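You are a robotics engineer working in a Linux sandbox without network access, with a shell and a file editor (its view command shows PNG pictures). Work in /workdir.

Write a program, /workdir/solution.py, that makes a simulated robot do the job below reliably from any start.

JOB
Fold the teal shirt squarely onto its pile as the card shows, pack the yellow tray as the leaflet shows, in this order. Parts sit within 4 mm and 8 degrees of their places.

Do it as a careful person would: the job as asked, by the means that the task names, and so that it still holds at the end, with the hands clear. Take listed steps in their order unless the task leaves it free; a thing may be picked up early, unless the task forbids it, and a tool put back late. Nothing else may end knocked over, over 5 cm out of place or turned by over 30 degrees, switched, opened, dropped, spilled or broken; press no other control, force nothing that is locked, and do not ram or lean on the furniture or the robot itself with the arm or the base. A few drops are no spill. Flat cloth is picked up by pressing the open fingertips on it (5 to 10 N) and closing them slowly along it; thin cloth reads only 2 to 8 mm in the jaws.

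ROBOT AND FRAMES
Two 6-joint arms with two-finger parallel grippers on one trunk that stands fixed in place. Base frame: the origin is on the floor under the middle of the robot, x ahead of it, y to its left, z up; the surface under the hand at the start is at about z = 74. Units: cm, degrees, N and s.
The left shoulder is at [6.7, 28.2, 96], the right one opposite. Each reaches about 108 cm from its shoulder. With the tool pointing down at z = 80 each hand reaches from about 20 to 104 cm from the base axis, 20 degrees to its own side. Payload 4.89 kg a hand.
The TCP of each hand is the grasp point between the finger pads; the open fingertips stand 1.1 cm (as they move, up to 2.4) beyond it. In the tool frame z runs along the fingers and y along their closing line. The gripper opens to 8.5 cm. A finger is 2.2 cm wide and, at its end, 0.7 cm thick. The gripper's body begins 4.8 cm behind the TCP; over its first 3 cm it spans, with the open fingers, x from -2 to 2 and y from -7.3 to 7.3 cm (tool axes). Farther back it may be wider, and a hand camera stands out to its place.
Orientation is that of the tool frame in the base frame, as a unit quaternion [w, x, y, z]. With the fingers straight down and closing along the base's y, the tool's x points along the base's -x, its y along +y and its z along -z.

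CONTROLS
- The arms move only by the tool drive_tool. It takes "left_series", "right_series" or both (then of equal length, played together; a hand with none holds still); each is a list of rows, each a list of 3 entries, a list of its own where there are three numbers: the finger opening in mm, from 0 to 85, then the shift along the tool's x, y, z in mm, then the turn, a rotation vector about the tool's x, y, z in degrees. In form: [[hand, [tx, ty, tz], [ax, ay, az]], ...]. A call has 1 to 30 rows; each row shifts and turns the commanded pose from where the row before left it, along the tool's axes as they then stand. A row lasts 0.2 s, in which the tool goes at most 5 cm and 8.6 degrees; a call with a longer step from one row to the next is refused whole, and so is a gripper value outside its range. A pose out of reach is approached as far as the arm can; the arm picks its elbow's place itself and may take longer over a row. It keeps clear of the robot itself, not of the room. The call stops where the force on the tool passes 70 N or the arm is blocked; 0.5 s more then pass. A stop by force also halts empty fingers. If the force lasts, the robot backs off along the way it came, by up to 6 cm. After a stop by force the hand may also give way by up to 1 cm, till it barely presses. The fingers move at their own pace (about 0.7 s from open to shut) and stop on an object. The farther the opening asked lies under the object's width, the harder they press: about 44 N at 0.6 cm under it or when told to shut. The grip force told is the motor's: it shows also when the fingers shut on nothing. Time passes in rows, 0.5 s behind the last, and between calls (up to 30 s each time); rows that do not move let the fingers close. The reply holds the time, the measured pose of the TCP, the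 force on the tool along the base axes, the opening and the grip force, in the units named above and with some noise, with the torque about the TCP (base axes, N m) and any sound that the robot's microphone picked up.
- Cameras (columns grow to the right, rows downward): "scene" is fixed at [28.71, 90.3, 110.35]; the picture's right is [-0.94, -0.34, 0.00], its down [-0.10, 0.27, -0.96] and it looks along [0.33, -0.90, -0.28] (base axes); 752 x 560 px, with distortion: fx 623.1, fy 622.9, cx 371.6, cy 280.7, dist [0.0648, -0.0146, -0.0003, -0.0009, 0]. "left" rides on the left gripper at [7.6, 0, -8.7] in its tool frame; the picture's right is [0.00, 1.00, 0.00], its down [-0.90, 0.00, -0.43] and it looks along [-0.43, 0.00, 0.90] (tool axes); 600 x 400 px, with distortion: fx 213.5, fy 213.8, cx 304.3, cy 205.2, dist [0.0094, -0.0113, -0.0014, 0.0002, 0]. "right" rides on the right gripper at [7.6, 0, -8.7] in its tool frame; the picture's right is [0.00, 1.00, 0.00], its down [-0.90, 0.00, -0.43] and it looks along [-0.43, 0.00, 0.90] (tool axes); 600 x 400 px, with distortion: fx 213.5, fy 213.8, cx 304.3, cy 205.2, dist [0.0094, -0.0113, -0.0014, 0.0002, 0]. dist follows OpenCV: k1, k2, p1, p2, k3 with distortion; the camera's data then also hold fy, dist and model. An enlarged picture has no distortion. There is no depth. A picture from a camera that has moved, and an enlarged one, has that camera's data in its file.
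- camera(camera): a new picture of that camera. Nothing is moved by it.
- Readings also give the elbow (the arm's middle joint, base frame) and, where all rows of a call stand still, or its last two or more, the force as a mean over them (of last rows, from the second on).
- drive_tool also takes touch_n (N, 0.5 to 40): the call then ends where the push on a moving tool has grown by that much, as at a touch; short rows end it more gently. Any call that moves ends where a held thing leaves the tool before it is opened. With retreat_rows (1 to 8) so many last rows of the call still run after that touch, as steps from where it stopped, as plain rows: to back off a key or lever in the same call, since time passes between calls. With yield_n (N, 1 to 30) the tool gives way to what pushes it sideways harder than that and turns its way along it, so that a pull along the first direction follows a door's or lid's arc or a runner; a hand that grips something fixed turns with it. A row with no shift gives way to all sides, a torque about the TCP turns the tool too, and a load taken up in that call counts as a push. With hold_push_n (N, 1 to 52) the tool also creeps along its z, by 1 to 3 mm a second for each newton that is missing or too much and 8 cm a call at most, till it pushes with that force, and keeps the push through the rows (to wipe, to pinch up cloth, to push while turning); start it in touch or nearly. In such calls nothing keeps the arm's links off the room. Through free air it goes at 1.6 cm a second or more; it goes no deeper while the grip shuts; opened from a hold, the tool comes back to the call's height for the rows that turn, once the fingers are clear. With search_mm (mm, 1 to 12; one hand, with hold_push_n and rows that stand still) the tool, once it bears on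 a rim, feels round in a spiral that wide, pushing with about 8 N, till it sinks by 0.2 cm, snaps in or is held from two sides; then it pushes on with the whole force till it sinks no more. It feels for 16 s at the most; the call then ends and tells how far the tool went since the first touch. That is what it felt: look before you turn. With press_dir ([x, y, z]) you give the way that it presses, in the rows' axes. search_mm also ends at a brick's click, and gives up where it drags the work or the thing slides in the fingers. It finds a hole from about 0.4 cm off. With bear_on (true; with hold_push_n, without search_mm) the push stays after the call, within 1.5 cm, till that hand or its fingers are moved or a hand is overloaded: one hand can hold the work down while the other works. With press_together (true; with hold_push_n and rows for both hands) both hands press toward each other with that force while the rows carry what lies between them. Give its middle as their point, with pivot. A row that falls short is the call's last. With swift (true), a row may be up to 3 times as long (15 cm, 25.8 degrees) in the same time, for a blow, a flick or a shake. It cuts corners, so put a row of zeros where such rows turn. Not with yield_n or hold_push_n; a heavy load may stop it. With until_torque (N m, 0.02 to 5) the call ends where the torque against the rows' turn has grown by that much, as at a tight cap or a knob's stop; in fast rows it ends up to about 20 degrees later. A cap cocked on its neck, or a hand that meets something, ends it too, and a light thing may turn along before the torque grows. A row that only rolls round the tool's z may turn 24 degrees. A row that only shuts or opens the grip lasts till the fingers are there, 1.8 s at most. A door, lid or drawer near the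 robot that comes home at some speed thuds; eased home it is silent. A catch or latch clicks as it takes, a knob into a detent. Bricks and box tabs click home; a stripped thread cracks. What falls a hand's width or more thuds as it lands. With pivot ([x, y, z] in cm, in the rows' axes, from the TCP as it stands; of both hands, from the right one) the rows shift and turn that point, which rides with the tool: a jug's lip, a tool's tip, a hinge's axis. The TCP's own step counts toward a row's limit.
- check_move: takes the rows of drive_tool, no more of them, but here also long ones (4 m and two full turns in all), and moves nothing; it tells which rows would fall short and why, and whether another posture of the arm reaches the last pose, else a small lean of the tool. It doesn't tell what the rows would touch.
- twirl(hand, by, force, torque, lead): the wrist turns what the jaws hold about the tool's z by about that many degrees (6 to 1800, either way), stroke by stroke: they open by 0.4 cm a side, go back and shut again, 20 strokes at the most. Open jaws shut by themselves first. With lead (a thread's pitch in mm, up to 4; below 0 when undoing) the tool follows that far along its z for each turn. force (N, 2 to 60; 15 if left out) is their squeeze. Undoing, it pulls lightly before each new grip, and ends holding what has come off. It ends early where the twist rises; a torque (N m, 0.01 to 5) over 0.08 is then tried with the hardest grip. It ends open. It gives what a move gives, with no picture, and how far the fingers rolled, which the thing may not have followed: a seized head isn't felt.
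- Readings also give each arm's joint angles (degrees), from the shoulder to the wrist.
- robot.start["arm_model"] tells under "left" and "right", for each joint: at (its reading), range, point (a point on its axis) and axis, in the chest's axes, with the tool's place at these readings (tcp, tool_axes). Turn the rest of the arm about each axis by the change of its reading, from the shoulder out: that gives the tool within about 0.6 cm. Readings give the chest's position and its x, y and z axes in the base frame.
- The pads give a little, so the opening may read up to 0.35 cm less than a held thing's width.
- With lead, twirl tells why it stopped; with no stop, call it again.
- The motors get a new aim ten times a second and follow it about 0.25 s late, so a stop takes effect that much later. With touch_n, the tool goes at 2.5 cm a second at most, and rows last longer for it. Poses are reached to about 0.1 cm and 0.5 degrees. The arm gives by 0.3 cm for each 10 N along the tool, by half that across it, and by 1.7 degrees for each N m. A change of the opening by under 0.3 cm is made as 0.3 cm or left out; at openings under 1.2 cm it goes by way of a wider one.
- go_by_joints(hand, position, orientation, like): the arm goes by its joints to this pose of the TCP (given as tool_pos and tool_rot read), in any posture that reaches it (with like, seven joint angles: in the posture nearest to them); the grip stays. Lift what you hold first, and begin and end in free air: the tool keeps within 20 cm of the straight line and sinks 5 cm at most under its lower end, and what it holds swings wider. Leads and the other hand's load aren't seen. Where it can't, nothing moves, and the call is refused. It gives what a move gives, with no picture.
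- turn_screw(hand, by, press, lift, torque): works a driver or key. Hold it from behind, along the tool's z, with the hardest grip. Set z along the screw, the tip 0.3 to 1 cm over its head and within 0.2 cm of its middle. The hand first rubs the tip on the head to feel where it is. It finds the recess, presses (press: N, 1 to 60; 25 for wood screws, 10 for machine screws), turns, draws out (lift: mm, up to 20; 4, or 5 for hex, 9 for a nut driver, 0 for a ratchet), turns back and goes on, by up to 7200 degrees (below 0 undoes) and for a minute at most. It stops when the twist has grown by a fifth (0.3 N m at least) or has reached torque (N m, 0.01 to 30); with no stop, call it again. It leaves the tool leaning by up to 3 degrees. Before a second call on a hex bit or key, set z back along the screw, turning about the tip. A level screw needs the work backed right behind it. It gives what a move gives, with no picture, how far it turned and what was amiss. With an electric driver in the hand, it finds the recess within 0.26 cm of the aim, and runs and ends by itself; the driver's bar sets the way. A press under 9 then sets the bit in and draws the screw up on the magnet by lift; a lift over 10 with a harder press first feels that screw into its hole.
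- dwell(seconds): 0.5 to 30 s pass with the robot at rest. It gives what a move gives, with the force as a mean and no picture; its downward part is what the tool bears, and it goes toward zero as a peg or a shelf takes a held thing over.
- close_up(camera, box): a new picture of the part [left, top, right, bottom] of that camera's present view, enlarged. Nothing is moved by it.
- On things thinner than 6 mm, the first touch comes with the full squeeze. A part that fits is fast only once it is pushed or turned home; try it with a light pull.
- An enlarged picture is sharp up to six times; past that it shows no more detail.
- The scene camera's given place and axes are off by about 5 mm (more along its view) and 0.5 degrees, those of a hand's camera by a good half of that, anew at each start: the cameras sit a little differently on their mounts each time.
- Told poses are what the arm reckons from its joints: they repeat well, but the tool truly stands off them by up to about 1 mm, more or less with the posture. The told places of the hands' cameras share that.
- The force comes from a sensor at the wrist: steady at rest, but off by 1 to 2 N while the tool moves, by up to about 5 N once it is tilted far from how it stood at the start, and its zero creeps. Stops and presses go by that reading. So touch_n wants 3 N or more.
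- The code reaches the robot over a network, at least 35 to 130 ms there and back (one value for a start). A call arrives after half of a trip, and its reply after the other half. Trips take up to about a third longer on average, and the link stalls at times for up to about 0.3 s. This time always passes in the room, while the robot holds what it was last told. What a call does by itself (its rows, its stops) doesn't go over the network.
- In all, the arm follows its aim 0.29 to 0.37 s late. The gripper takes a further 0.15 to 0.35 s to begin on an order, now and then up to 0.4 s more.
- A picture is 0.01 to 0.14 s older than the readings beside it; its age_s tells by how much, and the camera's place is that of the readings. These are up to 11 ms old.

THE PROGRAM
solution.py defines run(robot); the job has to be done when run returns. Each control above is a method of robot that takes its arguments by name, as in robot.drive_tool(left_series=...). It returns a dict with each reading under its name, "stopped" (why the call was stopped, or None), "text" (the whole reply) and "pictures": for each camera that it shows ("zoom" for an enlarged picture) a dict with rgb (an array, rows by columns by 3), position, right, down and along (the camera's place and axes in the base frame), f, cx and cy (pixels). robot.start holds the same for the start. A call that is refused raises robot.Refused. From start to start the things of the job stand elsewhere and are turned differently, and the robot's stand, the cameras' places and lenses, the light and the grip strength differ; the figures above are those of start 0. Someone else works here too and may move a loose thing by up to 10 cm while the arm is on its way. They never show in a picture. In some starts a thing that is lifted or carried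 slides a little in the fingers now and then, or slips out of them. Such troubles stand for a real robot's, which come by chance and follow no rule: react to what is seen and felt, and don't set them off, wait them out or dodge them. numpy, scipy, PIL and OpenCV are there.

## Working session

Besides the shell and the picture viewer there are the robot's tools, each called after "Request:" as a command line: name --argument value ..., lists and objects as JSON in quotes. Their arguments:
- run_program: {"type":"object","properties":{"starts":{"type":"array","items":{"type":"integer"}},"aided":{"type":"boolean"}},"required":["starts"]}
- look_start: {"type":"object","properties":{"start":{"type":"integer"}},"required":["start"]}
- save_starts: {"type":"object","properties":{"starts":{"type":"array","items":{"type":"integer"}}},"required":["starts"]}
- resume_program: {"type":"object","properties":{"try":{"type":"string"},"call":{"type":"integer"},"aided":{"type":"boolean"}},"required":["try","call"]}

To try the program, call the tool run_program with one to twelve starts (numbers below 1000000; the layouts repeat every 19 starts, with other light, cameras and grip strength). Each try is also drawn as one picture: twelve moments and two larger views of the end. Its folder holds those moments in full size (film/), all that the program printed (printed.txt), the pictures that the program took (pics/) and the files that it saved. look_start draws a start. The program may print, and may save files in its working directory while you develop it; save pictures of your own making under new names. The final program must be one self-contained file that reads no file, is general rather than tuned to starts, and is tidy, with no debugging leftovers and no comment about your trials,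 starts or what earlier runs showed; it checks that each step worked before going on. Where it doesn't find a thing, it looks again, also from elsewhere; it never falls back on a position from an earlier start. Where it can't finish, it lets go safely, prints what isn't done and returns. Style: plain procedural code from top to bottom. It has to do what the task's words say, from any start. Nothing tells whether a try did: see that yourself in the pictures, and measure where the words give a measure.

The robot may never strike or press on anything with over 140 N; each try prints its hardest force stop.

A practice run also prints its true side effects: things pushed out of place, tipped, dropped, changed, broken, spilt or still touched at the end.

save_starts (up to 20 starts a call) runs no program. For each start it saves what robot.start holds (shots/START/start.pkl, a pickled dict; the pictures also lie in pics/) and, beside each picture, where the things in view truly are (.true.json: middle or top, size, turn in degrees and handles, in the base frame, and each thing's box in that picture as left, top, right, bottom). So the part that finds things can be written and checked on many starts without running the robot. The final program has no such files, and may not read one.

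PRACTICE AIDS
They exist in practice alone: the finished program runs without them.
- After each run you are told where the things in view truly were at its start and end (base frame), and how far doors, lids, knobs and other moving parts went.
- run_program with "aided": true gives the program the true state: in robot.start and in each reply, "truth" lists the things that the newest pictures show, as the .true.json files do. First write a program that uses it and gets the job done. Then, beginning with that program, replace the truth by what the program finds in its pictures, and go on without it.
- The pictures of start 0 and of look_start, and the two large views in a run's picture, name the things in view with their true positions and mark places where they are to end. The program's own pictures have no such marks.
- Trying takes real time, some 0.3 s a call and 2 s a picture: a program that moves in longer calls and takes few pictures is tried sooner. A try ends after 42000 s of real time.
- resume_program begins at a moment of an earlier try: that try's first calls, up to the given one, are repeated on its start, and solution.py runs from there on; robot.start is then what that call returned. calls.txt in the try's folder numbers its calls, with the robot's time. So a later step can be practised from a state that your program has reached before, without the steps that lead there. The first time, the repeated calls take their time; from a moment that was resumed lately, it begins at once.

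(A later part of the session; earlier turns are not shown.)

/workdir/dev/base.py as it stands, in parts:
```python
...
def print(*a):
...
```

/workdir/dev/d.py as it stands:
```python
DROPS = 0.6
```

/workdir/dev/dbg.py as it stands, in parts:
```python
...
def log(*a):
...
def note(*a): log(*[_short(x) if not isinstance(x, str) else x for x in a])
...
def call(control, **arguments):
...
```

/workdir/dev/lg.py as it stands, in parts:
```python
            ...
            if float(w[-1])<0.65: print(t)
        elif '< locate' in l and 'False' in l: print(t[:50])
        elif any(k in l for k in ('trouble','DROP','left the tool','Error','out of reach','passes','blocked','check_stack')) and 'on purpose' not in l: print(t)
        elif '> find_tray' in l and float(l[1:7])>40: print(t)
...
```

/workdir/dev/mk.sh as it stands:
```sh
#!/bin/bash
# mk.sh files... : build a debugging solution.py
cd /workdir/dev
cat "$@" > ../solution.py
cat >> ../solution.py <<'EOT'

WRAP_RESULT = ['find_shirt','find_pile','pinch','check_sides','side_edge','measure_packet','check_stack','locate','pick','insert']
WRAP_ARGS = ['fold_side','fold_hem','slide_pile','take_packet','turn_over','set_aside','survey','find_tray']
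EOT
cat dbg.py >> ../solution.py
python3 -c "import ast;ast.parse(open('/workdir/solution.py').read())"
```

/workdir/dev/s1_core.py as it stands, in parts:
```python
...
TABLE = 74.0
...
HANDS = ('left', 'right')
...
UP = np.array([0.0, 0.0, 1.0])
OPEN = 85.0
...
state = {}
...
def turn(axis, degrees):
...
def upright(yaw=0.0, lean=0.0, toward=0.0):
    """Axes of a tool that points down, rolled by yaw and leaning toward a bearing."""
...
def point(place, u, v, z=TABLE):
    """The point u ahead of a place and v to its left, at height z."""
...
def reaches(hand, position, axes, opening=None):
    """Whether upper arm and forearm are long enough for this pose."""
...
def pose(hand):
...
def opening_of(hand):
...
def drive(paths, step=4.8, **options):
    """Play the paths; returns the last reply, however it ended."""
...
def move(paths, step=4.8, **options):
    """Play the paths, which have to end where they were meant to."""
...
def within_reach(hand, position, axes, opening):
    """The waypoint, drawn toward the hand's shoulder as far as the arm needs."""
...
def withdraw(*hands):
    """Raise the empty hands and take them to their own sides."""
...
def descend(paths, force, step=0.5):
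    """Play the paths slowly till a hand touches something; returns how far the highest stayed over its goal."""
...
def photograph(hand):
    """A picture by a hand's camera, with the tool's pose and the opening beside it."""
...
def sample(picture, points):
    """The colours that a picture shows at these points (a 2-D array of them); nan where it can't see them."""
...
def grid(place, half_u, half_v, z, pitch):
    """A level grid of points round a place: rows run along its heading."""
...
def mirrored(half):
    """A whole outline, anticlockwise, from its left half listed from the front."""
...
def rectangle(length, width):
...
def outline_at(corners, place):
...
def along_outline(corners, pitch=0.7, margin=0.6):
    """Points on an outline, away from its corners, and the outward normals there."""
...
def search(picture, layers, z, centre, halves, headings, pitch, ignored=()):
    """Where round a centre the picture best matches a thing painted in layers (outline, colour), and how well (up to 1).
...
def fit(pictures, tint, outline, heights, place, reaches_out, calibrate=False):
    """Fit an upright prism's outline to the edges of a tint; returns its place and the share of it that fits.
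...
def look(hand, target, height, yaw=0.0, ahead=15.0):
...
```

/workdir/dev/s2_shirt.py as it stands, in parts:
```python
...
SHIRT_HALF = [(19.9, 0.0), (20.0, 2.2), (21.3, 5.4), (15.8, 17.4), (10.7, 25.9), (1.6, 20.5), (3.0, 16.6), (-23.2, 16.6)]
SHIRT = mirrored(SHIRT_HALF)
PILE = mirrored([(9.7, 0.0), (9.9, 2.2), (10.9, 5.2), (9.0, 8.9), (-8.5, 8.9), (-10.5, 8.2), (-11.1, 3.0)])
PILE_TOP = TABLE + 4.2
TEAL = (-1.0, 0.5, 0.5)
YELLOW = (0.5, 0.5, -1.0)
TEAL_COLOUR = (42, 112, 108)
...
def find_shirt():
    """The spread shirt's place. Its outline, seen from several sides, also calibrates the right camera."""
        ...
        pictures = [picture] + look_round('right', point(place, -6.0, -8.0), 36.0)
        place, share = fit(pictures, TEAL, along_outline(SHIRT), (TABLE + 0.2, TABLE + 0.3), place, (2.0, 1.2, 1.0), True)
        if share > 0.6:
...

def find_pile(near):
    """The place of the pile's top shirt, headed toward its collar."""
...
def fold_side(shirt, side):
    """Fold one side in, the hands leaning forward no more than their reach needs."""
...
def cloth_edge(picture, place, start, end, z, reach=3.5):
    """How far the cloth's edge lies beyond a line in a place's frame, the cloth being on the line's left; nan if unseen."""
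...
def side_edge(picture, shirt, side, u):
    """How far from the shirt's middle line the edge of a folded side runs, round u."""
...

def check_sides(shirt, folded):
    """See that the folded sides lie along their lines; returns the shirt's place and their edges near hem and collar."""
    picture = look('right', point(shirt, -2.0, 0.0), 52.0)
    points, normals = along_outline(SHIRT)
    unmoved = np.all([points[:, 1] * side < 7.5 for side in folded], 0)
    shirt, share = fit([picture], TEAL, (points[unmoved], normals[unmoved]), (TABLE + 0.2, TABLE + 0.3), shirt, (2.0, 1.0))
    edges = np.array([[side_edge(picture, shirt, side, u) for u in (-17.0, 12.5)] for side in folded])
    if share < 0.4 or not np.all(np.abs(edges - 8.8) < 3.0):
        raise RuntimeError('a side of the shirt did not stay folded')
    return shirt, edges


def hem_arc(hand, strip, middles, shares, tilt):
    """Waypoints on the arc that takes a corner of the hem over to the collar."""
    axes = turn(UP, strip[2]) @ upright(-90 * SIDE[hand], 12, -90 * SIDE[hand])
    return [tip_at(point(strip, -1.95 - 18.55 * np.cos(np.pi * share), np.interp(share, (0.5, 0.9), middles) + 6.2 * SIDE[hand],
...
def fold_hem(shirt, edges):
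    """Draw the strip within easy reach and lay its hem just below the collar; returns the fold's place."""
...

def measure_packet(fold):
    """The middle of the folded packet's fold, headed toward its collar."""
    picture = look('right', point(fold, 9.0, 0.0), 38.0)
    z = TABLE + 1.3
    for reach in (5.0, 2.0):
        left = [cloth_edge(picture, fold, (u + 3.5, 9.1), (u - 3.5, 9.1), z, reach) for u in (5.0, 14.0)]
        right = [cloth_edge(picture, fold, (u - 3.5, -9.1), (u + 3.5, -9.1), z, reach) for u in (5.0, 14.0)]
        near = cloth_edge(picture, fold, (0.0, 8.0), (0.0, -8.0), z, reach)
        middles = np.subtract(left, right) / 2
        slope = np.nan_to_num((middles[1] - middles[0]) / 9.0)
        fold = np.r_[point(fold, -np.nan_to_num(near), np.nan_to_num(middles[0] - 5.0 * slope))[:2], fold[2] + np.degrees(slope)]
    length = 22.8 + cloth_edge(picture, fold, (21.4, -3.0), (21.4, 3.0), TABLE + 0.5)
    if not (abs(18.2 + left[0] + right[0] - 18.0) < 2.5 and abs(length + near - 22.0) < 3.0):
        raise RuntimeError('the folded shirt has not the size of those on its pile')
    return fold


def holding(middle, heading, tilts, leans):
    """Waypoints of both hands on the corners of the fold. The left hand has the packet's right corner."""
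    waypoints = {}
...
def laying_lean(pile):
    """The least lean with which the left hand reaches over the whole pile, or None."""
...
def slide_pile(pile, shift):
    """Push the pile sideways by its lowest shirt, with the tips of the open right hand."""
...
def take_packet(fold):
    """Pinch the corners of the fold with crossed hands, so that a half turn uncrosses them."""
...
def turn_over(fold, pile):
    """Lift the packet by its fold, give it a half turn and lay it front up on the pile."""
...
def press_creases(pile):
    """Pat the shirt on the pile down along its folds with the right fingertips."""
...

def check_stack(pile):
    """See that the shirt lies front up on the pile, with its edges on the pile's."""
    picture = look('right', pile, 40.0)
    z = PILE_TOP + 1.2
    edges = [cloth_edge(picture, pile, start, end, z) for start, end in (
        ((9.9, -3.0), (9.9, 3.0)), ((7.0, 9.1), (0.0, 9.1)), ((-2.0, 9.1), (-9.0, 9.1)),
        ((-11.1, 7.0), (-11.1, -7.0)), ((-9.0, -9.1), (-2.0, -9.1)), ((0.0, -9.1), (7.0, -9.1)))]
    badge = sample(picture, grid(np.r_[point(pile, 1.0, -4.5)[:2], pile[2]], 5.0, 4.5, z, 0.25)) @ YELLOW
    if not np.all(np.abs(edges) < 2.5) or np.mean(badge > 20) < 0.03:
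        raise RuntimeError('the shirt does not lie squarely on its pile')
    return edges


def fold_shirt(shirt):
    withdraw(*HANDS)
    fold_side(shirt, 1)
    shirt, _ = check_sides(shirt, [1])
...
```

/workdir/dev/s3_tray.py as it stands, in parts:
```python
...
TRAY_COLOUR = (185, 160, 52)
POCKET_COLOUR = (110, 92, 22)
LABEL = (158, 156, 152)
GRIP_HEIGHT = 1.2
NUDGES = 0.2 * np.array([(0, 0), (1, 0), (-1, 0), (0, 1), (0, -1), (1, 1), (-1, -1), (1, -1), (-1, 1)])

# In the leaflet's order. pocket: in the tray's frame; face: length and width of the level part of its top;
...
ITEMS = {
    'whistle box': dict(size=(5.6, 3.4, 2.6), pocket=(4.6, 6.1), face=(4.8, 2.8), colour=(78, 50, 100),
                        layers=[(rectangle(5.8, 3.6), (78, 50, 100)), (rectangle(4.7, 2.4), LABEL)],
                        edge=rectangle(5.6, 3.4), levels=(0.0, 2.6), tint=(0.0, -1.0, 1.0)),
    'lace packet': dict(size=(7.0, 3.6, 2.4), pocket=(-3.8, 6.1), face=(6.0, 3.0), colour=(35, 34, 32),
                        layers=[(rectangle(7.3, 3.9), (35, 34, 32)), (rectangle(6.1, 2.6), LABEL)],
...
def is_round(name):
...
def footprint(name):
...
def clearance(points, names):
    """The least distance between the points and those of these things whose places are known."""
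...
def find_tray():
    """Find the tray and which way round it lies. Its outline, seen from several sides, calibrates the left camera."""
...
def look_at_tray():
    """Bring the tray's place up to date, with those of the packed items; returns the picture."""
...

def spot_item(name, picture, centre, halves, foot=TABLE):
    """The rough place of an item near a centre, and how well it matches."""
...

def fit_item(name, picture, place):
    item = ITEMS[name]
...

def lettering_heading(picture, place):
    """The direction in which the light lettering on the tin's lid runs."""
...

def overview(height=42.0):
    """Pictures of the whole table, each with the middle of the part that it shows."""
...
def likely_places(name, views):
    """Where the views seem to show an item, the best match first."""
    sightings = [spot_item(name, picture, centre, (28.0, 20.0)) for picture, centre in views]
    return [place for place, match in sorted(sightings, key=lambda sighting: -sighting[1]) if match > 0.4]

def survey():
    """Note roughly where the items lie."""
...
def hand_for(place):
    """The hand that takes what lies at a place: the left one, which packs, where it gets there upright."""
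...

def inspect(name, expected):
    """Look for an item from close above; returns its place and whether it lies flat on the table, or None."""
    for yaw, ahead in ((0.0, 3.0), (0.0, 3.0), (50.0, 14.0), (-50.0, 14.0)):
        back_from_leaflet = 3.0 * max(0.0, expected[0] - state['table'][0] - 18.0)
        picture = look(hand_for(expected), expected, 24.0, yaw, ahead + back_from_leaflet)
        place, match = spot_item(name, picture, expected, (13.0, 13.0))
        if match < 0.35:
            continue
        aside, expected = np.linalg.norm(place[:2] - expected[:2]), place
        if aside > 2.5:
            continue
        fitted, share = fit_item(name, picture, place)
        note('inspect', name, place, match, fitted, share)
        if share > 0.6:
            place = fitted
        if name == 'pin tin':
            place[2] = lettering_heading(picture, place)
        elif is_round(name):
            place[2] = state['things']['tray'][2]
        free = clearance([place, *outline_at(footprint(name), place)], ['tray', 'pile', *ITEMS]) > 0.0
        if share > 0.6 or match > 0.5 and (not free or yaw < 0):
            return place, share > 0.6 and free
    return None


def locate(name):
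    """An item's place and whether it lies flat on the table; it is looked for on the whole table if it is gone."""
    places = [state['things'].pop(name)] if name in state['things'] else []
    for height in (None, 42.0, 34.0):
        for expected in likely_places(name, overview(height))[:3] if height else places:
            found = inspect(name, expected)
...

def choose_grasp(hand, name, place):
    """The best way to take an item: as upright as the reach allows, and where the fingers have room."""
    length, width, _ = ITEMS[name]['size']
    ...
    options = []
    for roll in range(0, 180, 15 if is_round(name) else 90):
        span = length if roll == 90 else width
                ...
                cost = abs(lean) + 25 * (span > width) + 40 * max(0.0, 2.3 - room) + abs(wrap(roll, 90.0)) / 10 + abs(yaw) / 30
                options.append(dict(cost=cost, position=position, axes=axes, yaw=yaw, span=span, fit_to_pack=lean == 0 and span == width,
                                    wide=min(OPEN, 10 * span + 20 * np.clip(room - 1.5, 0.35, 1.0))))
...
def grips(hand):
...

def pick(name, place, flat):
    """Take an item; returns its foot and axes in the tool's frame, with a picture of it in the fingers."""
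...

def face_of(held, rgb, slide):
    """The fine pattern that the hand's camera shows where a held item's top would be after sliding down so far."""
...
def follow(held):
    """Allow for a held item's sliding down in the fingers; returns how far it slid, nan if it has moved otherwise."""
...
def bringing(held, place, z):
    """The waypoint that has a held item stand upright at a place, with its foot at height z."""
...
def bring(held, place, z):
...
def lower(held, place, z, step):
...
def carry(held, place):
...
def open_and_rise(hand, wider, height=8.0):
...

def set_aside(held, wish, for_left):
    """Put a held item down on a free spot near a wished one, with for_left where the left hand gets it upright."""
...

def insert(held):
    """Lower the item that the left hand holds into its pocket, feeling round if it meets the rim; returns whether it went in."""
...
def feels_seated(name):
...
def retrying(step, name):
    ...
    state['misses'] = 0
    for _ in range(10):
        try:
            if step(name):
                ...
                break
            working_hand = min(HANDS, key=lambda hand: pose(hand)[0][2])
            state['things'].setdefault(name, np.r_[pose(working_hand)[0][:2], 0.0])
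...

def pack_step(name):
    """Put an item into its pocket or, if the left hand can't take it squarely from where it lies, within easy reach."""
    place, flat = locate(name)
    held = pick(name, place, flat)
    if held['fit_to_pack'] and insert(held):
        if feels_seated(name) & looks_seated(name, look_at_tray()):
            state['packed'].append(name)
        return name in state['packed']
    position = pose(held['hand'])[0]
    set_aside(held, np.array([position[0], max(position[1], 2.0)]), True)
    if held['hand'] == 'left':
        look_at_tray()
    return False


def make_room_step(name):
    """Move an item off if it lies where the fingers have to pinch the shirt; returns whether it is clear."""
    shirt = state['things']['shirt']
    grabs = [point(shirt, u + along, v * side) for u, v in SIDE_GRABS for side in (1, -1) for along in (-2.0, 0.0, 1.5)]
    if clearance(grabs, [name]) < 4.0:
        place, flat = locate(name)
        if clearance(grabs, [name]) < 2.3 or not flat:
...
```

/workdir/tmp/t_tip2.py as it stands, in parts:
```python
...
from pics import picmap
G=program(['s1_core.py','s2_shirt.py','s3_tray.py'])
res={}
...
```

View /workdir/tmp/m.png

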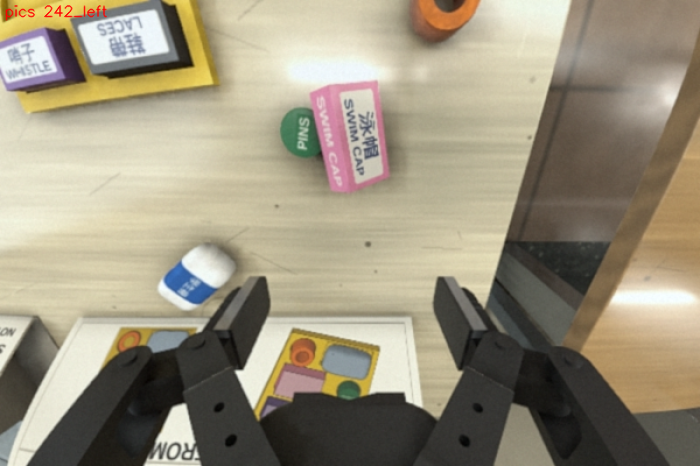

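```bash
cd /workdir/dev; python3 - <<'EOT'
t=open('s3_tray.py').read()
def rep(a,b,count=1):
    global t
    assert t.count(a)>=1,a
    t=t.replace(a,b) if count==0 else t.replace(a,b,count)
def between(a,b,new):
    global t
    i=t.index(a); j=t.index(b,i); t=t[:i]+new+t[j:]

rep("GRIP_HEIGHT = 1.2\n","GRIP_HEIGHT = 1.2\nROLL_YAW = 70.0\n")
between("def spot_item(","def fit_item(",'''def spot_item(name, picture, centre, halves, foot=TABLE, plain=None):
    """The rough place of an item near a centre, and how well it matches; with plain, of a bare face with that outline."""
    item = ITEMS[name]
    ignored = [TEAL_COLOUR, TRAY_COLOUR, POCKET_COLOUR] + [ITEMS[other]['colour'] for other in ITEMS if other != name]
    layers = item['layers'] if plain is None else [(plain, item['colour'])]
    headings = range(-90, 90, 10) if len(layers[0][0]) == 4 else [ROLL_YAW - 90]
    return search(picture, layers, foot + item['levels'][1], centre, halves, headings, 0.3, ignored)


def sight_item(name, picture, centre, halves):
    """As spot_item, and whether it shows a side or its bottom, as it may after a fall."""
    place, match = spot_item(name, picture, centre, halves)
    sightings = [(place, match, False)]
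    if name in state['troubled'] and name != 'sock roll':
        length, _, height = ITEMS[name]['size']
        for outline in (rectangle(length, height), footprint(name)):
            place, match = spot_item(name, picture, centre, halves, plain=outline)
            sightings.append((place, match - 0.02, True))
    return max(sightings, key=lambda sighting: sighting[1])


''')
between("def lettering_heading(","def overview(",'''def lettering(picture, place):
    """The direction in which the light lettering on the tin's lid runs, and how strongly it shows."""
    points = grid((place[0], place[1], 0.0), 1.6, 1.6, TABLE + 2.6, 0.05)
    red = np.nan_to_num(sample(picture, points)[..., 0])
    strokes = np.log(red + 12)[8:-8, 8:-8]
    red *= np.linalg.norm(points[..., :2] - place[:2], axis=-1) < 1.55
    letters = points[red > (np.median(red) + red.max()) / 2][:, :2]
    along = np.linalg.eigh(np.cov(letters.T))[1][:, 1] if len(letters) > 2 else (1.0, 0.0)
    return np.degrees(np.arctan2(along[1], along[0])), np.std(strokes - cv2.GaussianBlur(strokes, (0, 0), 8))


''')
rep('''    sightings = [spot_item(name, picture, centre, (28.0, 20.0)) for picture, centre in views]
    return [place for place, match in sorted''','''    sightings = [sight_item(name, picture, centre, (28.0, 20.0)) for picture, centre in views]
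    return [place for place, match, _ in sorted''')
between("def inspect(","def locate(",'''def inspect(name, expected):
    """Look for an item from close above; returns its place and how it lies (flat, askew or tipped), or None."""
    for yaw, ahead in ((0.0, 3.0), (0.0, 3.0), (50.0, 14.0), (-50.0, 14.0)):
        back_from_leaflet = 3.0 * max(0.0, expected[0] - state['table'][0] - 18.0)
        picture = look(hand_for(expected), expected, 24.0, yaw, ahead + back_from_leaflet)
        place, match, tipped = sight_item(name, picture, expected, (13.0, 13.0))
        if match < 0.35:
            continue
        aside, expected = np.linalg.norm(place[:2] - expected[:2]), place
        if aside > 2.5:
            continue
        fitted, share = fit_item(name, picture, place)
        note('inspect', name, place, match, fitted, share)
        if share > 0.6 and not tipped:
            place = fitted
        heading = state['things']['tray'][2] if is_round(name) else place[2]
        if name == 'pin tin':
            heading, strength = lettering(picture, place)
            note('lettering', strength, tipped)
            if name in state['troubled'] and strength < 0.12 and not tipped:
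                place, tipped = spot_item(name, picture, place, (2.0, 2.0), plain=rectangle(3.8, 2.6))[0], True
        if tipped and match > 0.5:
            return place, 'tipped'
        free = clearance([place, *outline_at(footprint(name), place)], ['tray', 'pile', *ITEMS]) > 0.0
        if share > 0.6 or match > 0.5 and (not free or yaw < 0):
            return np.r_[place[:2], heading], 'flat' if share > 0.6 and free else 'askew'
    return None


''')
open('s3_tray.py','w').write(t)
EOT
echo
```

```text
(no output)
```

```bash
cd /workdir/dev; python3 - <<'EOT'
t=open('s3_tray.py').read()
def rep(a,b):
    global t
    assert t.count(a)==1,(t.count(a),a)
    t=t.replace(a,b)
def between(a,b,new):
    global t
    i=t.index(a); j=t.index(b,i); t=t[:i]+new+t[j:]
rep("else [ROLL_YAW - 90]","else [0]")
rep('''"""An item's place and whether it lies flat on the table; it is looked for on the whole table if it is gone."""''',
    '''"""An item's place and how it lies; it is looked for on the whole table if it is gone."""''')
rep('''def choose_grasp(hand, name, place):
    """The best way to take an item: as upright as the reach allows, and where the fingers have room."""''',
'''def choose_grasp(hand, name, place, lie):
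    """The best way to take an item: as upright as the reach allows, where the fingers have room, a tipped one by its ends."""''')
rep("for roll in range(0, 180, 15 if is_round(name) else 90):","for roll in [90] if lie == 'tipped' else range(0, 180, 15 if is_round(name) else 90):")
rep("span=span, fit_to_pack=lean == 0 and span == width,","span=span, lean=lean,")
between("def pick(","def face_of(",'''def pick(name):
    """Find and take an item; returns its foot and axes in the tool's frame, with a picture of it in the fingers."""
'''.replace("def pick(name):\n    \"\"\"Find and take","def pick(name, place, lie):\n    \"\"\"Take")+'''    hand, flat = hand_for(place), lie == 'flat'
    grasp = choose_grasp(hand, name, place, lie)
    position, axes, wide = grasp['position'], grasp['axes'], grasp['wide']
    over = position + UP * (3.6 if flat else 5.6)
    move({hand: [within_reach(hand, position + UP * 7.1, axes, wide), (over, axes, wide)]})
    if flat and name not in state['troubled']:
        seen, match = spot_item(name, photograph(hand), place, (3.0, 3.0))
        note('hover', seen - place, match)
        if match < 0.2 or np.linalg.norm(seen[:2] - place[:2]) > 1.2:
            raise RuntimeError(f'the {name} has been moved')
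    short = descend({hand: [(position, axes, wide)]}, 4)
    if short > (0.6 if flat else 3.0):
        raise RuntimeError(f'the fingers came down on something beside the {name}')
    if short > 0.1:
        position = position + UP * (short + 0.15)
    drive({hand: [(position, axes, wide)] + [(position, axes, 10 * grasp['span'] - 3.0)] * 2})
    if not grips(hand) or abs(opening_of(hand) / 10 - grasp['span']) > (0.6 if flat else 1.2):
        raise RuntimeError(f'the {name} was not gripped')
    del state['things'][name]
    position, axes = pose(hand)
    return dict(name=name, hand=hand, foot=(point(place, 0.0, 0.0) - position) @ axes * [1.0, 0.0, 1.0],
                axes=axes.T @ turn(UP, place[2]), heading=place[2], yaw=grasp['yaw'], span=grasp['span'],
                plumb=grasp['lean'] == 0, picture=photograph(hand))


''')
between("def set_aside(","def insert(",'''def free_spot(wish, usable, stretch=0.0):
    """The usable spot nearest to a wished one that has room round it, and all along a stretch from it."""
    spots = [spot for spot in grid(state['table'], 16.0, 52.0, TABLE, 2.0).reshape(-1, 3) if usable(spot)]
    if not spots:
        raise RuntimeError('there is no spot to put it on')
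    return min(spots, key=lambda spot: np.linalg.norm(spot[:2] - wish[:2])
               + 12 * max(0.0, 8.0 - clearance(np.linspace(spot, spot + stretch, 3), state['things'])))[:2]


def handy(spot):
    """Whether the left hand takes a thing upright from round this spot."""
    return hand_for(spot + [3.0, -3.0, 0.0]) == 'left' and reaches('left', spot + [2.0, 0.0, 10.0], upright())


def set_aside(held, wish, for_left):
    """Put a held item down on a free spot near a wished one, with for_left where the left hand gets it upright."""
    hand, heading = held['hand'], held['heading']

    def usable(spot):
        return reaches(hand, *bringing(held, np.r_[spot[:2], heading], TABLE + 10.0)) and (handy(spot) or not for_left)

    place = np.r_[free_spot(wish, usable), heading]
    carry(held, place)
    follow(held)
    bring(held, place, TABLE + 1.4)
    lower(held, place, TABLE - 0.9, 0.25)
    state['things'][held['name']] = place
    open_and_rise(hand, 16.0)


def roll_over(held):
    """Set the item in the left hand down leaning so far that it comes to rest on its next face."""
    leaning = upright(ROLL_YAW, -72.0, ROLL_YAW)
    middle = held['foot'] + held['axes'][:, 2] * 1.6
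    spot = free_spot(point(state['table'], -10.0, -4.0),
                     lambda spot: handy(spot) and reaches('left', spot + UP * 10, leaning), -14.0 * leaning[:, 2])
    place = np.r_[spot, held['heading'] + ROLL_YAW - held['yaw']]
    carry(held, place)
    high, low = [(point(place, 0.0, 0.0, TABLE + height) - leaning @ middle, leaning, state['grip']['left']) for height in (4.6, 1.6)]
    move({'left': [high]})
    descend({'left': [low]}, 4, 0.3)
    state['things'][held['name']] = place
    open_and_rise('left', 16.0)
    move({'left': [(point(place, 0.0, 0.0, TABLE + 14.0), upright(ROLL_YAW), OPEN)]})


''')
rep('''    for _ in range(10):
        try:''','''    for _ in range(14):
        try:''')
rep('''            working_hand = min(''','''            state['troubled'].add(name)
            working_hand = min(''')
between("def pack_step(","def make_room_step(",'''def pack_step(name):
    """Put an item into its pocket or, if the left hand can't take it squarely as it lies, lay it so that it can."""
    place, lie = locate(name)
    held = pick(name, place, lie)
    squarely = held['hand'] == 'left' and held['plumb']
    if squarely and lie == 'flat' and held['span'] == ITEMS[name]['size'][1] and insert(held):
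        if feels_seated(name) & looks_seated(name, look_at_tray()):
            state['packed'].append(name)
            return True
        raise RuntimeError('it does not sit in its pocket')
    if squarely and lie == 'tipped':
        roll_over(held)
    else:
        position = pose(held['hand'])[0]
        set_aside(held, np.array([position[0], max(position[1], 2.0)]), True)
    if held['hand'] == 'left':
        look_at_tray()
    return False


''')
rep('''        place, flat = locate(name)
        if clearance(grabs, [name]) < 2.3 or not flat:
            set_aside(pick(name, place, flat), place, False)''','''        place, lie = locate(name)
        if clearance(grabs, [name]) < 2.3 or lie == 'askew':
            set_aside(pick(name, place, lie), place, False)''')
open('s3_tray.py','w').write(t)

s=open('s2_shirt.py').read(); t=s
between("def check_sides(","def hem_arc(",'''def check_sides(shirt, folded):
    """See that the folded sides lie along their lines; returns the shirt's place and their edges near hem and collar."""
    points, normals = along_outline(SHIRT)
    unmoved = np.all([points[:, 1] * side < 7.5 for side in folded], 0)
    for aside, height in ((0.0, 52.0), (-7.0, 46.0), (5.0, 46.0)):
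        picture = look('right', point(shirt, -2.0, aside), height)
        place, share = fit([picture], TEAL, (points[unmoved], normals[unmoved]), SHIRT_LEVELS, shirt, (2.0, 1.0))
        edges = np.array([[side_edge(picture, place, side, u) for u in (-17.0, 12.5)] for side in folded])
        if share > 0.4 and np.all(np.abs(edges - 8.8) < 3.0):
            withdraw('right')
            return place, edges
    raise RuntimeError('a side of the shirt did not stay folded')


''')
between("def measure_packet(","def holding(",'''def measure_packet(fold):
    """The middle of the folded packet's fold, headed toward its collar."""
    z = TABLE + 1.3
    for aside, height in ((0.0, 38.0), (-5.0, 44.0), (5.0, 33.0)):
        picture = look('right', point(fold, 9.0, aside), height)
        for reach in (5.0, 2.0):
            left = [cloth_edge(picture, fold, (u + 3.5, 9.1), (u - 3.5, 9.1), z, reach) for u in (5.0, 14.0)]
            right = [cloth_edge(picture, fold, (u - 3.5, -9.1), (u + 3.5, -9.1), z, reach) for u in (5.0, 14.0)]
            near = cloth_edge(picture, fold, (0.0, 8.0), (0.0, -8.0), z, reach)
            middles = np.subtract(left, right) / 2
            slope = np.nan_to_num((middles[1] - middles[0]) / 9.0)
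            fold = np.r_[point(fold, -np.nan_to_num(near), np.nan_to_num(middles[0] - 5.0 * slope))[:2], fold[2] + np.degrees(slope)]
        length = 22.8 + near + cloth_edge(picture, fold, (21.4, -3.0), (21.4, 3.0), TABLE + 0.5)
        if abs(18.2 + left[0] + right[0] - 18.0) < 2.5 and abs(length - 22.0) < 3.0:
            return fold
    raise RuntimeError('the folded shirt has not the size of those on its pile')


''')
between("def check_stack(","def fold_shirt(",'''def check_stack(pile):
    """Whether the shirt lies front up on the pile, with its edges on the pile's."""
    z = PILE_TOP + 1.2
    for aside, height in ((0.0, 40.0), (-4.0, 48.0), (4.0, 34.0)):
        picture = look('right', point(pile, 0.0, aside), height)
        edges = [cloth_edge(picture, pile, start, end, z) for start, end in (
            ((9.9, -3.0), (9.9, 3.0)), ((7.0, 9.1), (0.0, 9.1)), ((-2.0, 9.1), (-9.0, 9.1)),
            ((-11.1, 7.0), (-11.1, -7.0)), ((-9.0, -9.1), (-2.0, -9.1)), ((0.0, -9.1), (7.0, -9.1)))]
        note('stack', edges)
        badge = sample(picture, grid(np.r_[point(pile, 1.0, -4.5)[:2], pile[2]], 5.0, 4.5, z, 0.25)) @ YELLOW
        if np.all(np.abs(edges) < 2.5) and np.mean(badge > 20) > 0.03:
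            return True
    return False


''')
i=t.index("def fold_shirt(")
t=t[:i]+'''def bring_pile_within_reach(pile):
    """Slide the pile to the left till the left hand reaches over it; returns its place."""
    for _ in range(4):
        if laying_lean(pile) is not None:
            return pile
        shift = next((shift for shift in range(2, 25) if laying_lean(pile + [0, shift - 1, 0]) is not None), 25)
        slide_pile(pile, shift)
        pile = find_pile(pile + [0, shift, 0])
    raise RuntimeError("the pile is out of the left hand's reach")


def fold_shirt():
    shirt = state['things']['shirt']
    place, share = fit([look('right', shirt, 56.0)], TEAL, along_outline(SHIRT), SHIRT_LEVELS, shirt, (2.0, 1.0))
    note('again', place - shirt, share)
    if share < 0.5 or np.linalg.norm(place[:2] - shirt[:2]) > 0.8:
        shirt = find_shirt()
    withdraw(*HANDS)
    fold_side(shirt, 1)
    shirt, _ = check_sides(shirt, [1])
    fold_side(shirt, -1)
    shirt, edges = check_sides(shirt, [1, -1])
    fold = fold_hem(shirt, edges)
    home = find_pile(state['things']['pile'])
    pile = bring_pile_within_reach(home)
    fold = measure_packet(fold)
    take_packet(fold)
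    turn_over(fold, pile)
    press_creases(pile)
    square = check_stack(pile)
    if pile[1] - home[1] > 1.0:
        slide_pile(pile, home[1] - pile[1])
    if not square:
        raise RuntimeError('the shirt does not lie squarely on its pile')
    state['things']['pile'] = home
    del state['things']['shirt']
'''
rep("(TABLE + 0.2, TABLE + 0.3), place, (2.0, 1.2, 1.0), True)","SHIRT_LEVELS, place, (2.0, 1.2, 1.0), True)")
rep("SHIRT = mirrored(SHIRT_HALF)\n","SHIRT = mirrored(SHIRT_HALF)\nSHIRT_LEVELS = (TABLE + 0.2, TABLE + 0.3)\n")
open('s2_shirt.py','w').write(t)
EOT
cat > s4_run.py <<'EOT'


# ----------------------------------------------------------------- the job

def take_stock():
    """Find everything, and clear the places where the fingers have to pinch the shirt."""
    withdraw(*HANDS)
    shirt = state['things']['shirt'] = find_shirt()
    state['table'] = np.r_[shirt[:2], 0.0]
    find_pile(point(shirt, -10.0, -39.0))
    find_tray()
    survey()
    note('things', state['things'])
    for name in ITEMS:
        retrying(make_room_step, name)


def run(robot):
    state.update(robot=robot, now=dict(robot.start), grip={hand: OPEN for hand in HANDS},
                 mount={hand: np.zeros(6) for hand in HANDS}, things={}, packed=[], troubled=set())
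    folded = False
    try:
        take_stock()
        fold_shirt()
        folded = True
        pack_tray()
    except (RuntimeError, robot.Refused) as trouble:
        undone = ['the shirt on its pile'] * (not folded) + [f'the {name} in the tray' for name in ITEMS if name not in state['packed']]
        print(f'Stopped: {trouble}. Not done: {", ".join(undone) or "the last check of the tray"}.')
    try:
        let_go()
        withdraw(*HANDS)
    except (RuntimeError, robot.Refused) as trouble:
        print(f'The hands could not be taken back: {trouble}.')
EOT
cat > t_tray.py <<'EOT'


def run(robot):
    state.update(robot=robot, now=dict(robot.start), grip={hand: OPEN for hand in HANDS},
                 mount={hand: np.zeros(6) for hand in HANDS}, things={}, packed=[], troubled=set())
    call('dwell', seconds=0.5)
    withdraw(*HANDS)
    state['table'] = np.array(TABLE_AT)
    find_pile(point(state['table'], -10.0, -39.0))
    find_tray()
    survey()
    pack_tray()
    withdraw(*HANDS)
EOT
sed -n '/^if globals().get(.DROPS.)/,/^_run = run/p' dbg.py | head -30
```

```text
if globals().get('DROPS'):
    _carry = carry
    def carry(held, place):
        rng = state.setdefault('rng', np.random.default_rng(int(abs(state['robot'].start['right_tool_pos'][0] * 1000 + state['robot'].start['pictures']['left']['rgb'].sum()) + DROPS * 1000)))
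        count = state.setdefault('drops', {})
        if rng.random() > DROPS or count.get(held['name'], 0) >= 1 or held['hand'] == 'right' and rng.random() < 0.6:
            return _carry(held, place)
        count[held['name']] = 1
        hand = held['hand']; position, axes = pose(hand)
        goal = bringing(held, place, TABLE + 4.7)
        rows = rows_for({hand: [(np.r_[position[:2], goal[0][2]], axes, goal[2]), goal] + [goal] * 3}, 3.6)[hand]
        k = int(rng.integers(1, len(rows) - 3))
        for r in rows[k:]: r[0] += 14
        rows = rows[:k + 3]
        call('drive_tool', **{hand + '_series': rows}); state['grip'][hand] = rows[-1][0]
        call('dwell', seconds=2); photograph(hand)
        log('DROP', held['name'], 'row', k, pose(hand)[0], [(x['centre'], x['tilt']) for x in state['now'].get('truth', []) if x['name'] == held['name']])
        raise RuntimeError('dropped on purpose')
_run = run
```

```bash
cd /workdir/dev; python3 - <<'EOT'
t=open('dbg.py').read()
t=t.replace('''        rows = rows[:k + 3]
''','''        rows = rows[:k + 3]
        if hand == 'left' and held['name'] != 'sock roll' and rng.random() < TUMBLE and not count.get('tumbled', 0) > 1:
            count['tumbled'] = count.get('tumbled', 0) + 1
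            call('drive_tool', **{hand + '_series': rows[:k]})
            p, a = pose(hand)
            tilt = turn([0, 1, 0], 55) if is_round(held['name']) else turn([1, 0, 0], 52 * np.sign(a[1, 1] * (1 if p[1] > 10 else -1) + 1e-6))
            p = np.r_[p[:2], TABLE + 8.5]
            drive({hand: [(p, a, state['grip'][hand]), (p, a @ tilt, state['grip'][hand])]})
            rows = [[rows[-1][0], [0, 0, 0], [0, 0, 0]]] * 3
''')
t=t.replace("'locate','pick','insert']","'locate','pick','insert']")
open('dbg.py','w').write(t)
m=open('mk.sh').read().replace("'set_aside',","'set_aside','roll_over',")
open('mk.sh','w').write(m)
l=open('lg.py').read()
l=l.replace("elif '< locate' in l and 'False' in l: print(t[:50])","elif '< locate' in l and 'flat' not in l: print(t[:56])\n        elif '] stack' in l or '> roll_over' in l or '< check_stack False' in l: print(t[:70])\n        elif '] lettering' in l:\n            if float(w[-2])<0.17: print(t)").replace(",'check_stack')",")")
open('lg.py','w').write(l)
EOT
printf 'DROPS = 0.55\nTUMBLE = 0.7\n' > d.py; ./mk.sh s1_core.py s2_shirt.py s3_tray.py s4_run.py d.py
```

```text
(no output)
```

Request:
run_program --starts '[15,9,10,3,7,18]' --aided true

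```text
start 15: the program ran to its end; ended at 635 s after 330 calls; force stops 0; side effects: none; picture: runs/025_start15/film.png
truly, at the start (base frame, cm): teal sports shirt middle [67.4, -10.0, 74.2], its own corners (two of the hem, then the upper outer ends) [[44.2, -26.7, 74.2], [44.3, 6.6, 74.2], [78.9, 15.2, 74.3], [78.9, -35.3, 74.3]], the middle of its top edge [87.7, -10.0, 74.2], 100% lying open; sports tray middle [57.8, 32.1, 74.6], turned -100.0 degrees; sock roll middle [66.5, 15.3, 75.7], turned 90.0 degrees; wristband middle [72.9, 30.9, 75.6], turned -180.0 degrees; pin tin middle [76.5, 44.2, 75.3], turned 89.0 degrees; swim cap box middle [82.9, 31.6, 75.3], turned -63.0 degrees; lace packet middle [84.7, -45.3, 75.2], turned 147.0 degrees; whistle box middle [83.6, -56.8, 75.3], turned 22.0 degrees; folded sports shirt middle [59.5, -53.7, 77.1], turned -94.0 degrees; folded sports shirt middle [59.3, -53.8, 75.0], turned -97.0 degrees; folding card middle [100.6, -29.4, 87.3], turned -90.0 degrees
truly, at the end (base frame, cm): teal sports shirt middle [57.5, -53.3, 79.3], its own corners (two of the hem, then the upper outer ends) [[67.3, -50.3, 78.3], [64.1, -58.9, 78.3], [62.4, -50.3, 79.6], [61.8, -59.1, 79.6]], the middle of its top edge [69.1, -53.1, 78.3], 28% lying open; sports tray middle [57.3, 32.0, 74.6], turned -97.0 degrees; sock roll middle [51.4, 35.8, 76.1], turned 83.0 degrees; wristband middle [50.4, 27.6, 76.0], turned -179.0 degrees; pin tin middle [57.9, 37.1, 75.7], turned 86.0 degrees; swim cap box middle [56.9, 28.7, 75.7], turned 83.0 degrees; lace packet middle [63.9, 35.1, 75.6], turned -96.0 degrees; whistle box middle [62.8, 26.8, 75.7], turned 83.0 degrees; folded sports shirt middle [59.0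, -53.6, 77.1], turned -95.0 degrees; folded sports shirt middle [58.8, -53.9, 75.0], turned -96.0 degrees

start 9: the program ran to its end; ended at 590 s after 333 calls; force stops 0; side effects: none; picture: runs/025_start9/film.png
truly, at the start (base frame, cm): teal sports shirt middle [75.2, -4.1, 74.2], its own corners (two of the hem, then the upper outer ends) [[52.7, -21.5, 74.2], [51.5, 11.7, 74.2], [85.7, 21.5, 74.4], [87.5, -28.9, 74.3]], the middle of its top edge [95.5, -3.4, 74.2], 100% lying open; sports tray middle [67.2, 22.6, 74.6], turned -84.0 degrees; sock roll middle [93.7, 26.3, 75.7], turned -49.0 degrees; wristband middle [70.3, 49.6, 75.6], turned -157.0 degrees; pin tin middle [79.0, 39.3, 75.3], turned 170.0 degrees; swim cap box middle [83.4, 48.7, 75.3], turned 52.0 degrees; lace packet middle [86.2, -49.4, 75.2], turned -80.0 degrees; whistle box middle [98.9, -45.1, 75.3], turned 170.0 degrees
truly, at the end (base frame, cm): teal sports shirt middle [64.5, -44.3, 79.3], its own corners (two of the hem, then the upper outer ends) [[73.6, -38.3, 79.2], [71.5, -51.3, 78.6], [68.9, -40.3, 79.3], [69.7, -47.6, 78.8]], the middle of its top edge [77.0, -41.5, 78.3], 30% lying open; sports tray middle [67.2, 22.8, 74.6], turned -83.0 degrees; sock roll middle [60.7, 25.3, 76.1], turned -84.0 degrees; wristband middle [61.5, 16.9, 76.0], turned -157.0 degrees; pin tin middle [66.6, 28.0, 75.7], turned 100.0 degrees; swim cap box middle [67.6, 19.5, 75.7], turned -83.0 degrees; lace packet middle [72.9, 27.3, 75.6], turned -83.0 degrees; whistle box middle [73.9, 19.1, 75.7], turned 97.0 degrees; folded sports shirt middle [66.5, -44.4, 77.1], turned -82.0 degrees; folded sports shirt middle [66.5, -43.6, 75.0], turned -84.0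 degrees

start 10: the program ran to its end; ended at 459 s after 216 calls; force stops 0; side effects: none; picture: runs/025_start10/film.png
truly, at the start (base frame, cm): teal sports shirt middle [82.4, -5.0, 74.2], its own corners (two of the hem, then the upper outer ends) [[59.2, -21.7, 74.2], [59.3, 11.6, 74.2], [93.9, 20.2, 74.3], [93.9, -30.3, 74.3]], the middle of its top edge [102.7, -5.0, 74.2], 100% lying open; sports tray middle [68.6, 31.2, 74.6], turned -100.0 degrees; sock roll middle [83.7, 22.3, 75.7], turned -83.0 degrees; wristband middle [95.9, 41.2, 75.6], turned -166.0 degrees; pin tin middle [85.5, 45.3, 75.3], turned -91.0 degrees; swim cap box middle [95.9, 30.7, 75.3], turned -67.0 degrees; lace packet middle [98.0, -40.7, 75.2], turned 120.0 degrees; whistle box middle [99.9, -55.8, 75.3], turned -79.0 degrees; folded sports shirt middle [74.9, -44.2, 77.1], turned -109.0 degrees; folded sports shirt middle [74.8, -43.6, 75.0], turned -112.0 degrees
truly, at the end (base frame, cm): teal sports shirt middle [73.3, -43.5, 79.4], its own corners (two of the hem, then the upper outer ends) [[82.7, -42.2, 78.3], [78.7, -51.7, 78.5], [78.9, -40.9, 80.1], [76.6, -50.5, 79.3]], the middle of its top edge [84.8, -47.9, 78.3], 27% lying open; sports tray middle [68.7, 31.2, 74.6], turned -100.0 degrees; sock roll middle [83.7, 19.5, 75.7], turned -82.0 degrees; wristband middle [95.9, 41.2, 75.6], turned -166.0 degrees; pin tin middle [85.5, 45.3, 75.3], turned -91.0 degrees; swim cap box middle [95.9, 30.7, 75.3], turned -67.0 degrees; lace packet middle [98.0, -40.7, 75.2], turned 120.0 degrees; whistle box middle [79.5, 18.7, 75.7], turned 83.0 degrees; folded sports shirt middle [74.8, -43.6, 77.1], turned -108.0 degrees; folded sports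 shirt middle [74.8, -43.3, 75.0], turned -107.0 degrees
Stopped: whistle box: the whistle box was not gripped. Not done: the whistle box in the tray, the lace packet in the tray, the swim cap box in the tray, the pin tin in the tray, the wristband in the tray, the sock roll in the tray.

start 3: the program ran to its end; ended at 506 s after 286 calls; force stops 0; side effects: none; picture: runs/025_start3/film.png
truly, at the start (base frame, cm): teal sports shirt middle [67.4, 5.0, 74.2], its own corners (two of the hem, then the upper outer ends) [[44.3, -11.7, 74.2], [44.3, 21.6, 74.2], [78.9, 30.2, 74.3], [78.9, -20.2, 74.3]], the middle of its top edge [87.7, 5.0, 74.2], 100% lying open; sports tray middle [56.1, 39.2, 74.6], turned 25.0 degrees; sock roll middle [73.9, 37.7, 75.7], turned 88.0 degrees; wristband middle [75.2, 49.0, 75.6], turned 49.0 degrees; pin tin middle [73.2, 60.9, 75.3], turned -150.0 degrees; swim cap box middle [82.6, 36.4, 75.3], turned 150.0 degrees; lace packet middle [82.6, -42.4, 75.2], turned 26.0 degrees; whistle box middle [83.1, -29.8, 75.3], turned -91.0 degrees; folded sports shirt middle [60.9, -32.5, 77.1], turned -84.0 degrees; folded sports shirt middle [60.9, -31.8, 75.0], turned -87.0 degrees; tray leaflet middle [98.9, 44.3, 87.3], turned -89.0 degrees
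truly, at the end (base frame, cm): teal sports shirt middle [59.4, -32.5, 79.3], its own corners (two of the hem, then the upper outer ends) [[69.4, -26.4, 78.7], [66.7, -37.3, 78.4], [63.7, -28.3, 79.5], [64.6, -38.0, 80.2]], the middle of its top edge [71.1, -30.9, 78.3], 27% lying open; sports tray middle [56.2, 39.3, 74.6], turned 25.0 degrees; sock roll middle [55.9, 32.2, 76.1], turned 25.0 degrees; wristband middle [63.6, 35.7, 76.0], turned 50.0 degrees; pin tin middle [51.5, 37.2, 75.7], turned -153.0 degrees; swim cap box middle [59.4, 40.8, 75.7], turned -155.0 degrees; lace packet middle [50.3, 43.4, 75.6], turned 24.0 degrees; whistle box middle [57.9, 46.9, 75.7], turned -156.0 degrees; folded sports shirt middle [60.9, -32.5, 77.1], turned -84.0 degrees; folded sports shirt middle [60.9, -31.8, 75.0], turned -87.0 degrees

start 7: the program ran to its end; ended at 579 s after 326 calls; force stops 0; side effects: none; picture: runs/025_start7/film.png
truly, at the start (base frame, cm): teal sports shirt middle [67.4, -10.0, 74.2], its own corners (two of the hem, then the upper outer ends) [[44.2, -26.7, 74.2], [44.3, 6.6, 74.2], [78.9, 15.2, 74.3], [78.9, -35.3, 74.3]], the middle of its top edge [87.7, -10.0, 74.2], 100% lying open; sports tray middle [52.3, 28.9, 74.6], turned -99.0 degrees; sock roll middle [71.3, 17.6, 75.7], turned 0.0 degrees; wristband middle [60.5, 44.2, 75.6], turned 51.0 degrees; pin tin middle [81.8, 23.7, 75.3], turned -10.0 degrees; swim cap box middle [77.0, 36.5, 75.3], turned 3.0 degrees; lace packet middle [77.6, -40.5, 75.2], turned 148.0 degrees; whistle box middle [77.5, -59.8, 75.3], turned 43.0 degrees; folded sports shirt middle [56.3, -50.5, 77.1], turned -95.0 degrees; folding card middle [100.4, -24.0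, 87.3], turned -90.0 degrees; folded sports shirt middle [56.1, -50.6, 75.0], turned -98.0 degrees
truly, at the end (base frame, cm): teal sports shirt middle [53.6, -50.2, 79.3], its own corners (two of the hem, then the upper outer ends) [[63.0, -48.0, 78.5], [60.2, -55.4, 78.7], [58.5, -46.8, 79.6], [56.6, -55.6, 79.7]], the middle of its top edge [65.3, -51.3, 78.3], 27% lying open; sports tray middle [52.3, 28.6, 74.6], turned -99.0 degrees; sock roll middle [46.6, 32.5, 76.1], turned 82.0 degrees; wristband middle [45.4, 24.3, 76.0], turned 53.0 degrees; pin tin middle [53.1, 33.6, 75.7], turned -96.0 degrees; swim cap box middle [51.8, 25.2, 75.7], turned 82.0 degrees; lace packet middle [59.0, 31.4, 75.6], turned -98.0 degrees; whistle box middle [57.6, 23.1, 75.7], turned 81.0 degrees; folded sports shirt middle [56.3, -50.5, 77.1], turned -95.0 degrees; folded sports shirt middle [56.1, -50.6, 75.0], turned -98.0 degrees

start 18: the program ran to its end; ended at 538 s after 299 calls; force stops 0; side effects: none; picture: runs/025_start18/film.png
truly, at the start (base frame, cm): teal sports shirt middle [72.4, -15.0, 74.2], its own corners (two of the hem, then the upper outer ends) [[49.2, -31.7, 74.2], [49.3, 1.6, 74.2], [83.9, 10.2, 74.3], [83.9, -40.3, 74.3]], the middle of its top edge [92.7, -15.0, 74.2], 100% lying open; sports tray middle [62.5, 36.7, 74.6], turned 9.0 degrees; sock roll middle [76.2, 15.7, 75.7], turned -57.0 degrees; wristband middle [84.9, 26.2, 75.6], turned -92.0 degrees; pin tin middle [84.5, 16.8, 75.3], turned 148.0 degrees; swim cap box middle [86.9, 36.5, 75.3], turned 57.0 degrees; lace packet middle [85.9, -51.1, 75.2], turned -74.0 degrees; whistle box middle [94.1, -59.5, 75.3], turned -149.0 degrees; folded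 sports shirt middle [63.9, -53.7, 77.1], turned -80.0 degrees
truly, at the end (base frame, cm): teal sports shirt middle [61.0, -53.9, 79.3], its own corners (two of the hem, then the upper outer ends) [[69.0, -48.4, 78.3], [69.7, -57.9, 78.6], [64.2, -49.9, 79.5], [66.0, -58.6, 79.2]], the middle of its top edge [72.6, -51.7, 78.3], 27% lying open; sports tray middle [62.5, 36.4, 74.6], turned 9.0 degrees; sock roll middle [60.3, 29.7, 76.1], turned 9.0 degrees; wristband middle [68.6, 31.0, 76.0], turned -89.0 degrees; pin tin middle [57.4, 35.6, 75.7], turned -167.0 degrees; swim cap box middle [65.9, 37.0, 75.7], turned 9.0 degrees; lace packet middle [57.8, 41.8, 75.6], turned 9.0 degrees; whistle box middle [66.0, 43.2, 75.7], turned -171.0 degrees; folded sports shirt middle [63.5, -53.5, 77.1], turned -80.0 degrees; folded sports shirt middle [63.3, -52.8, 75.0], turned -81.0 degrees
```

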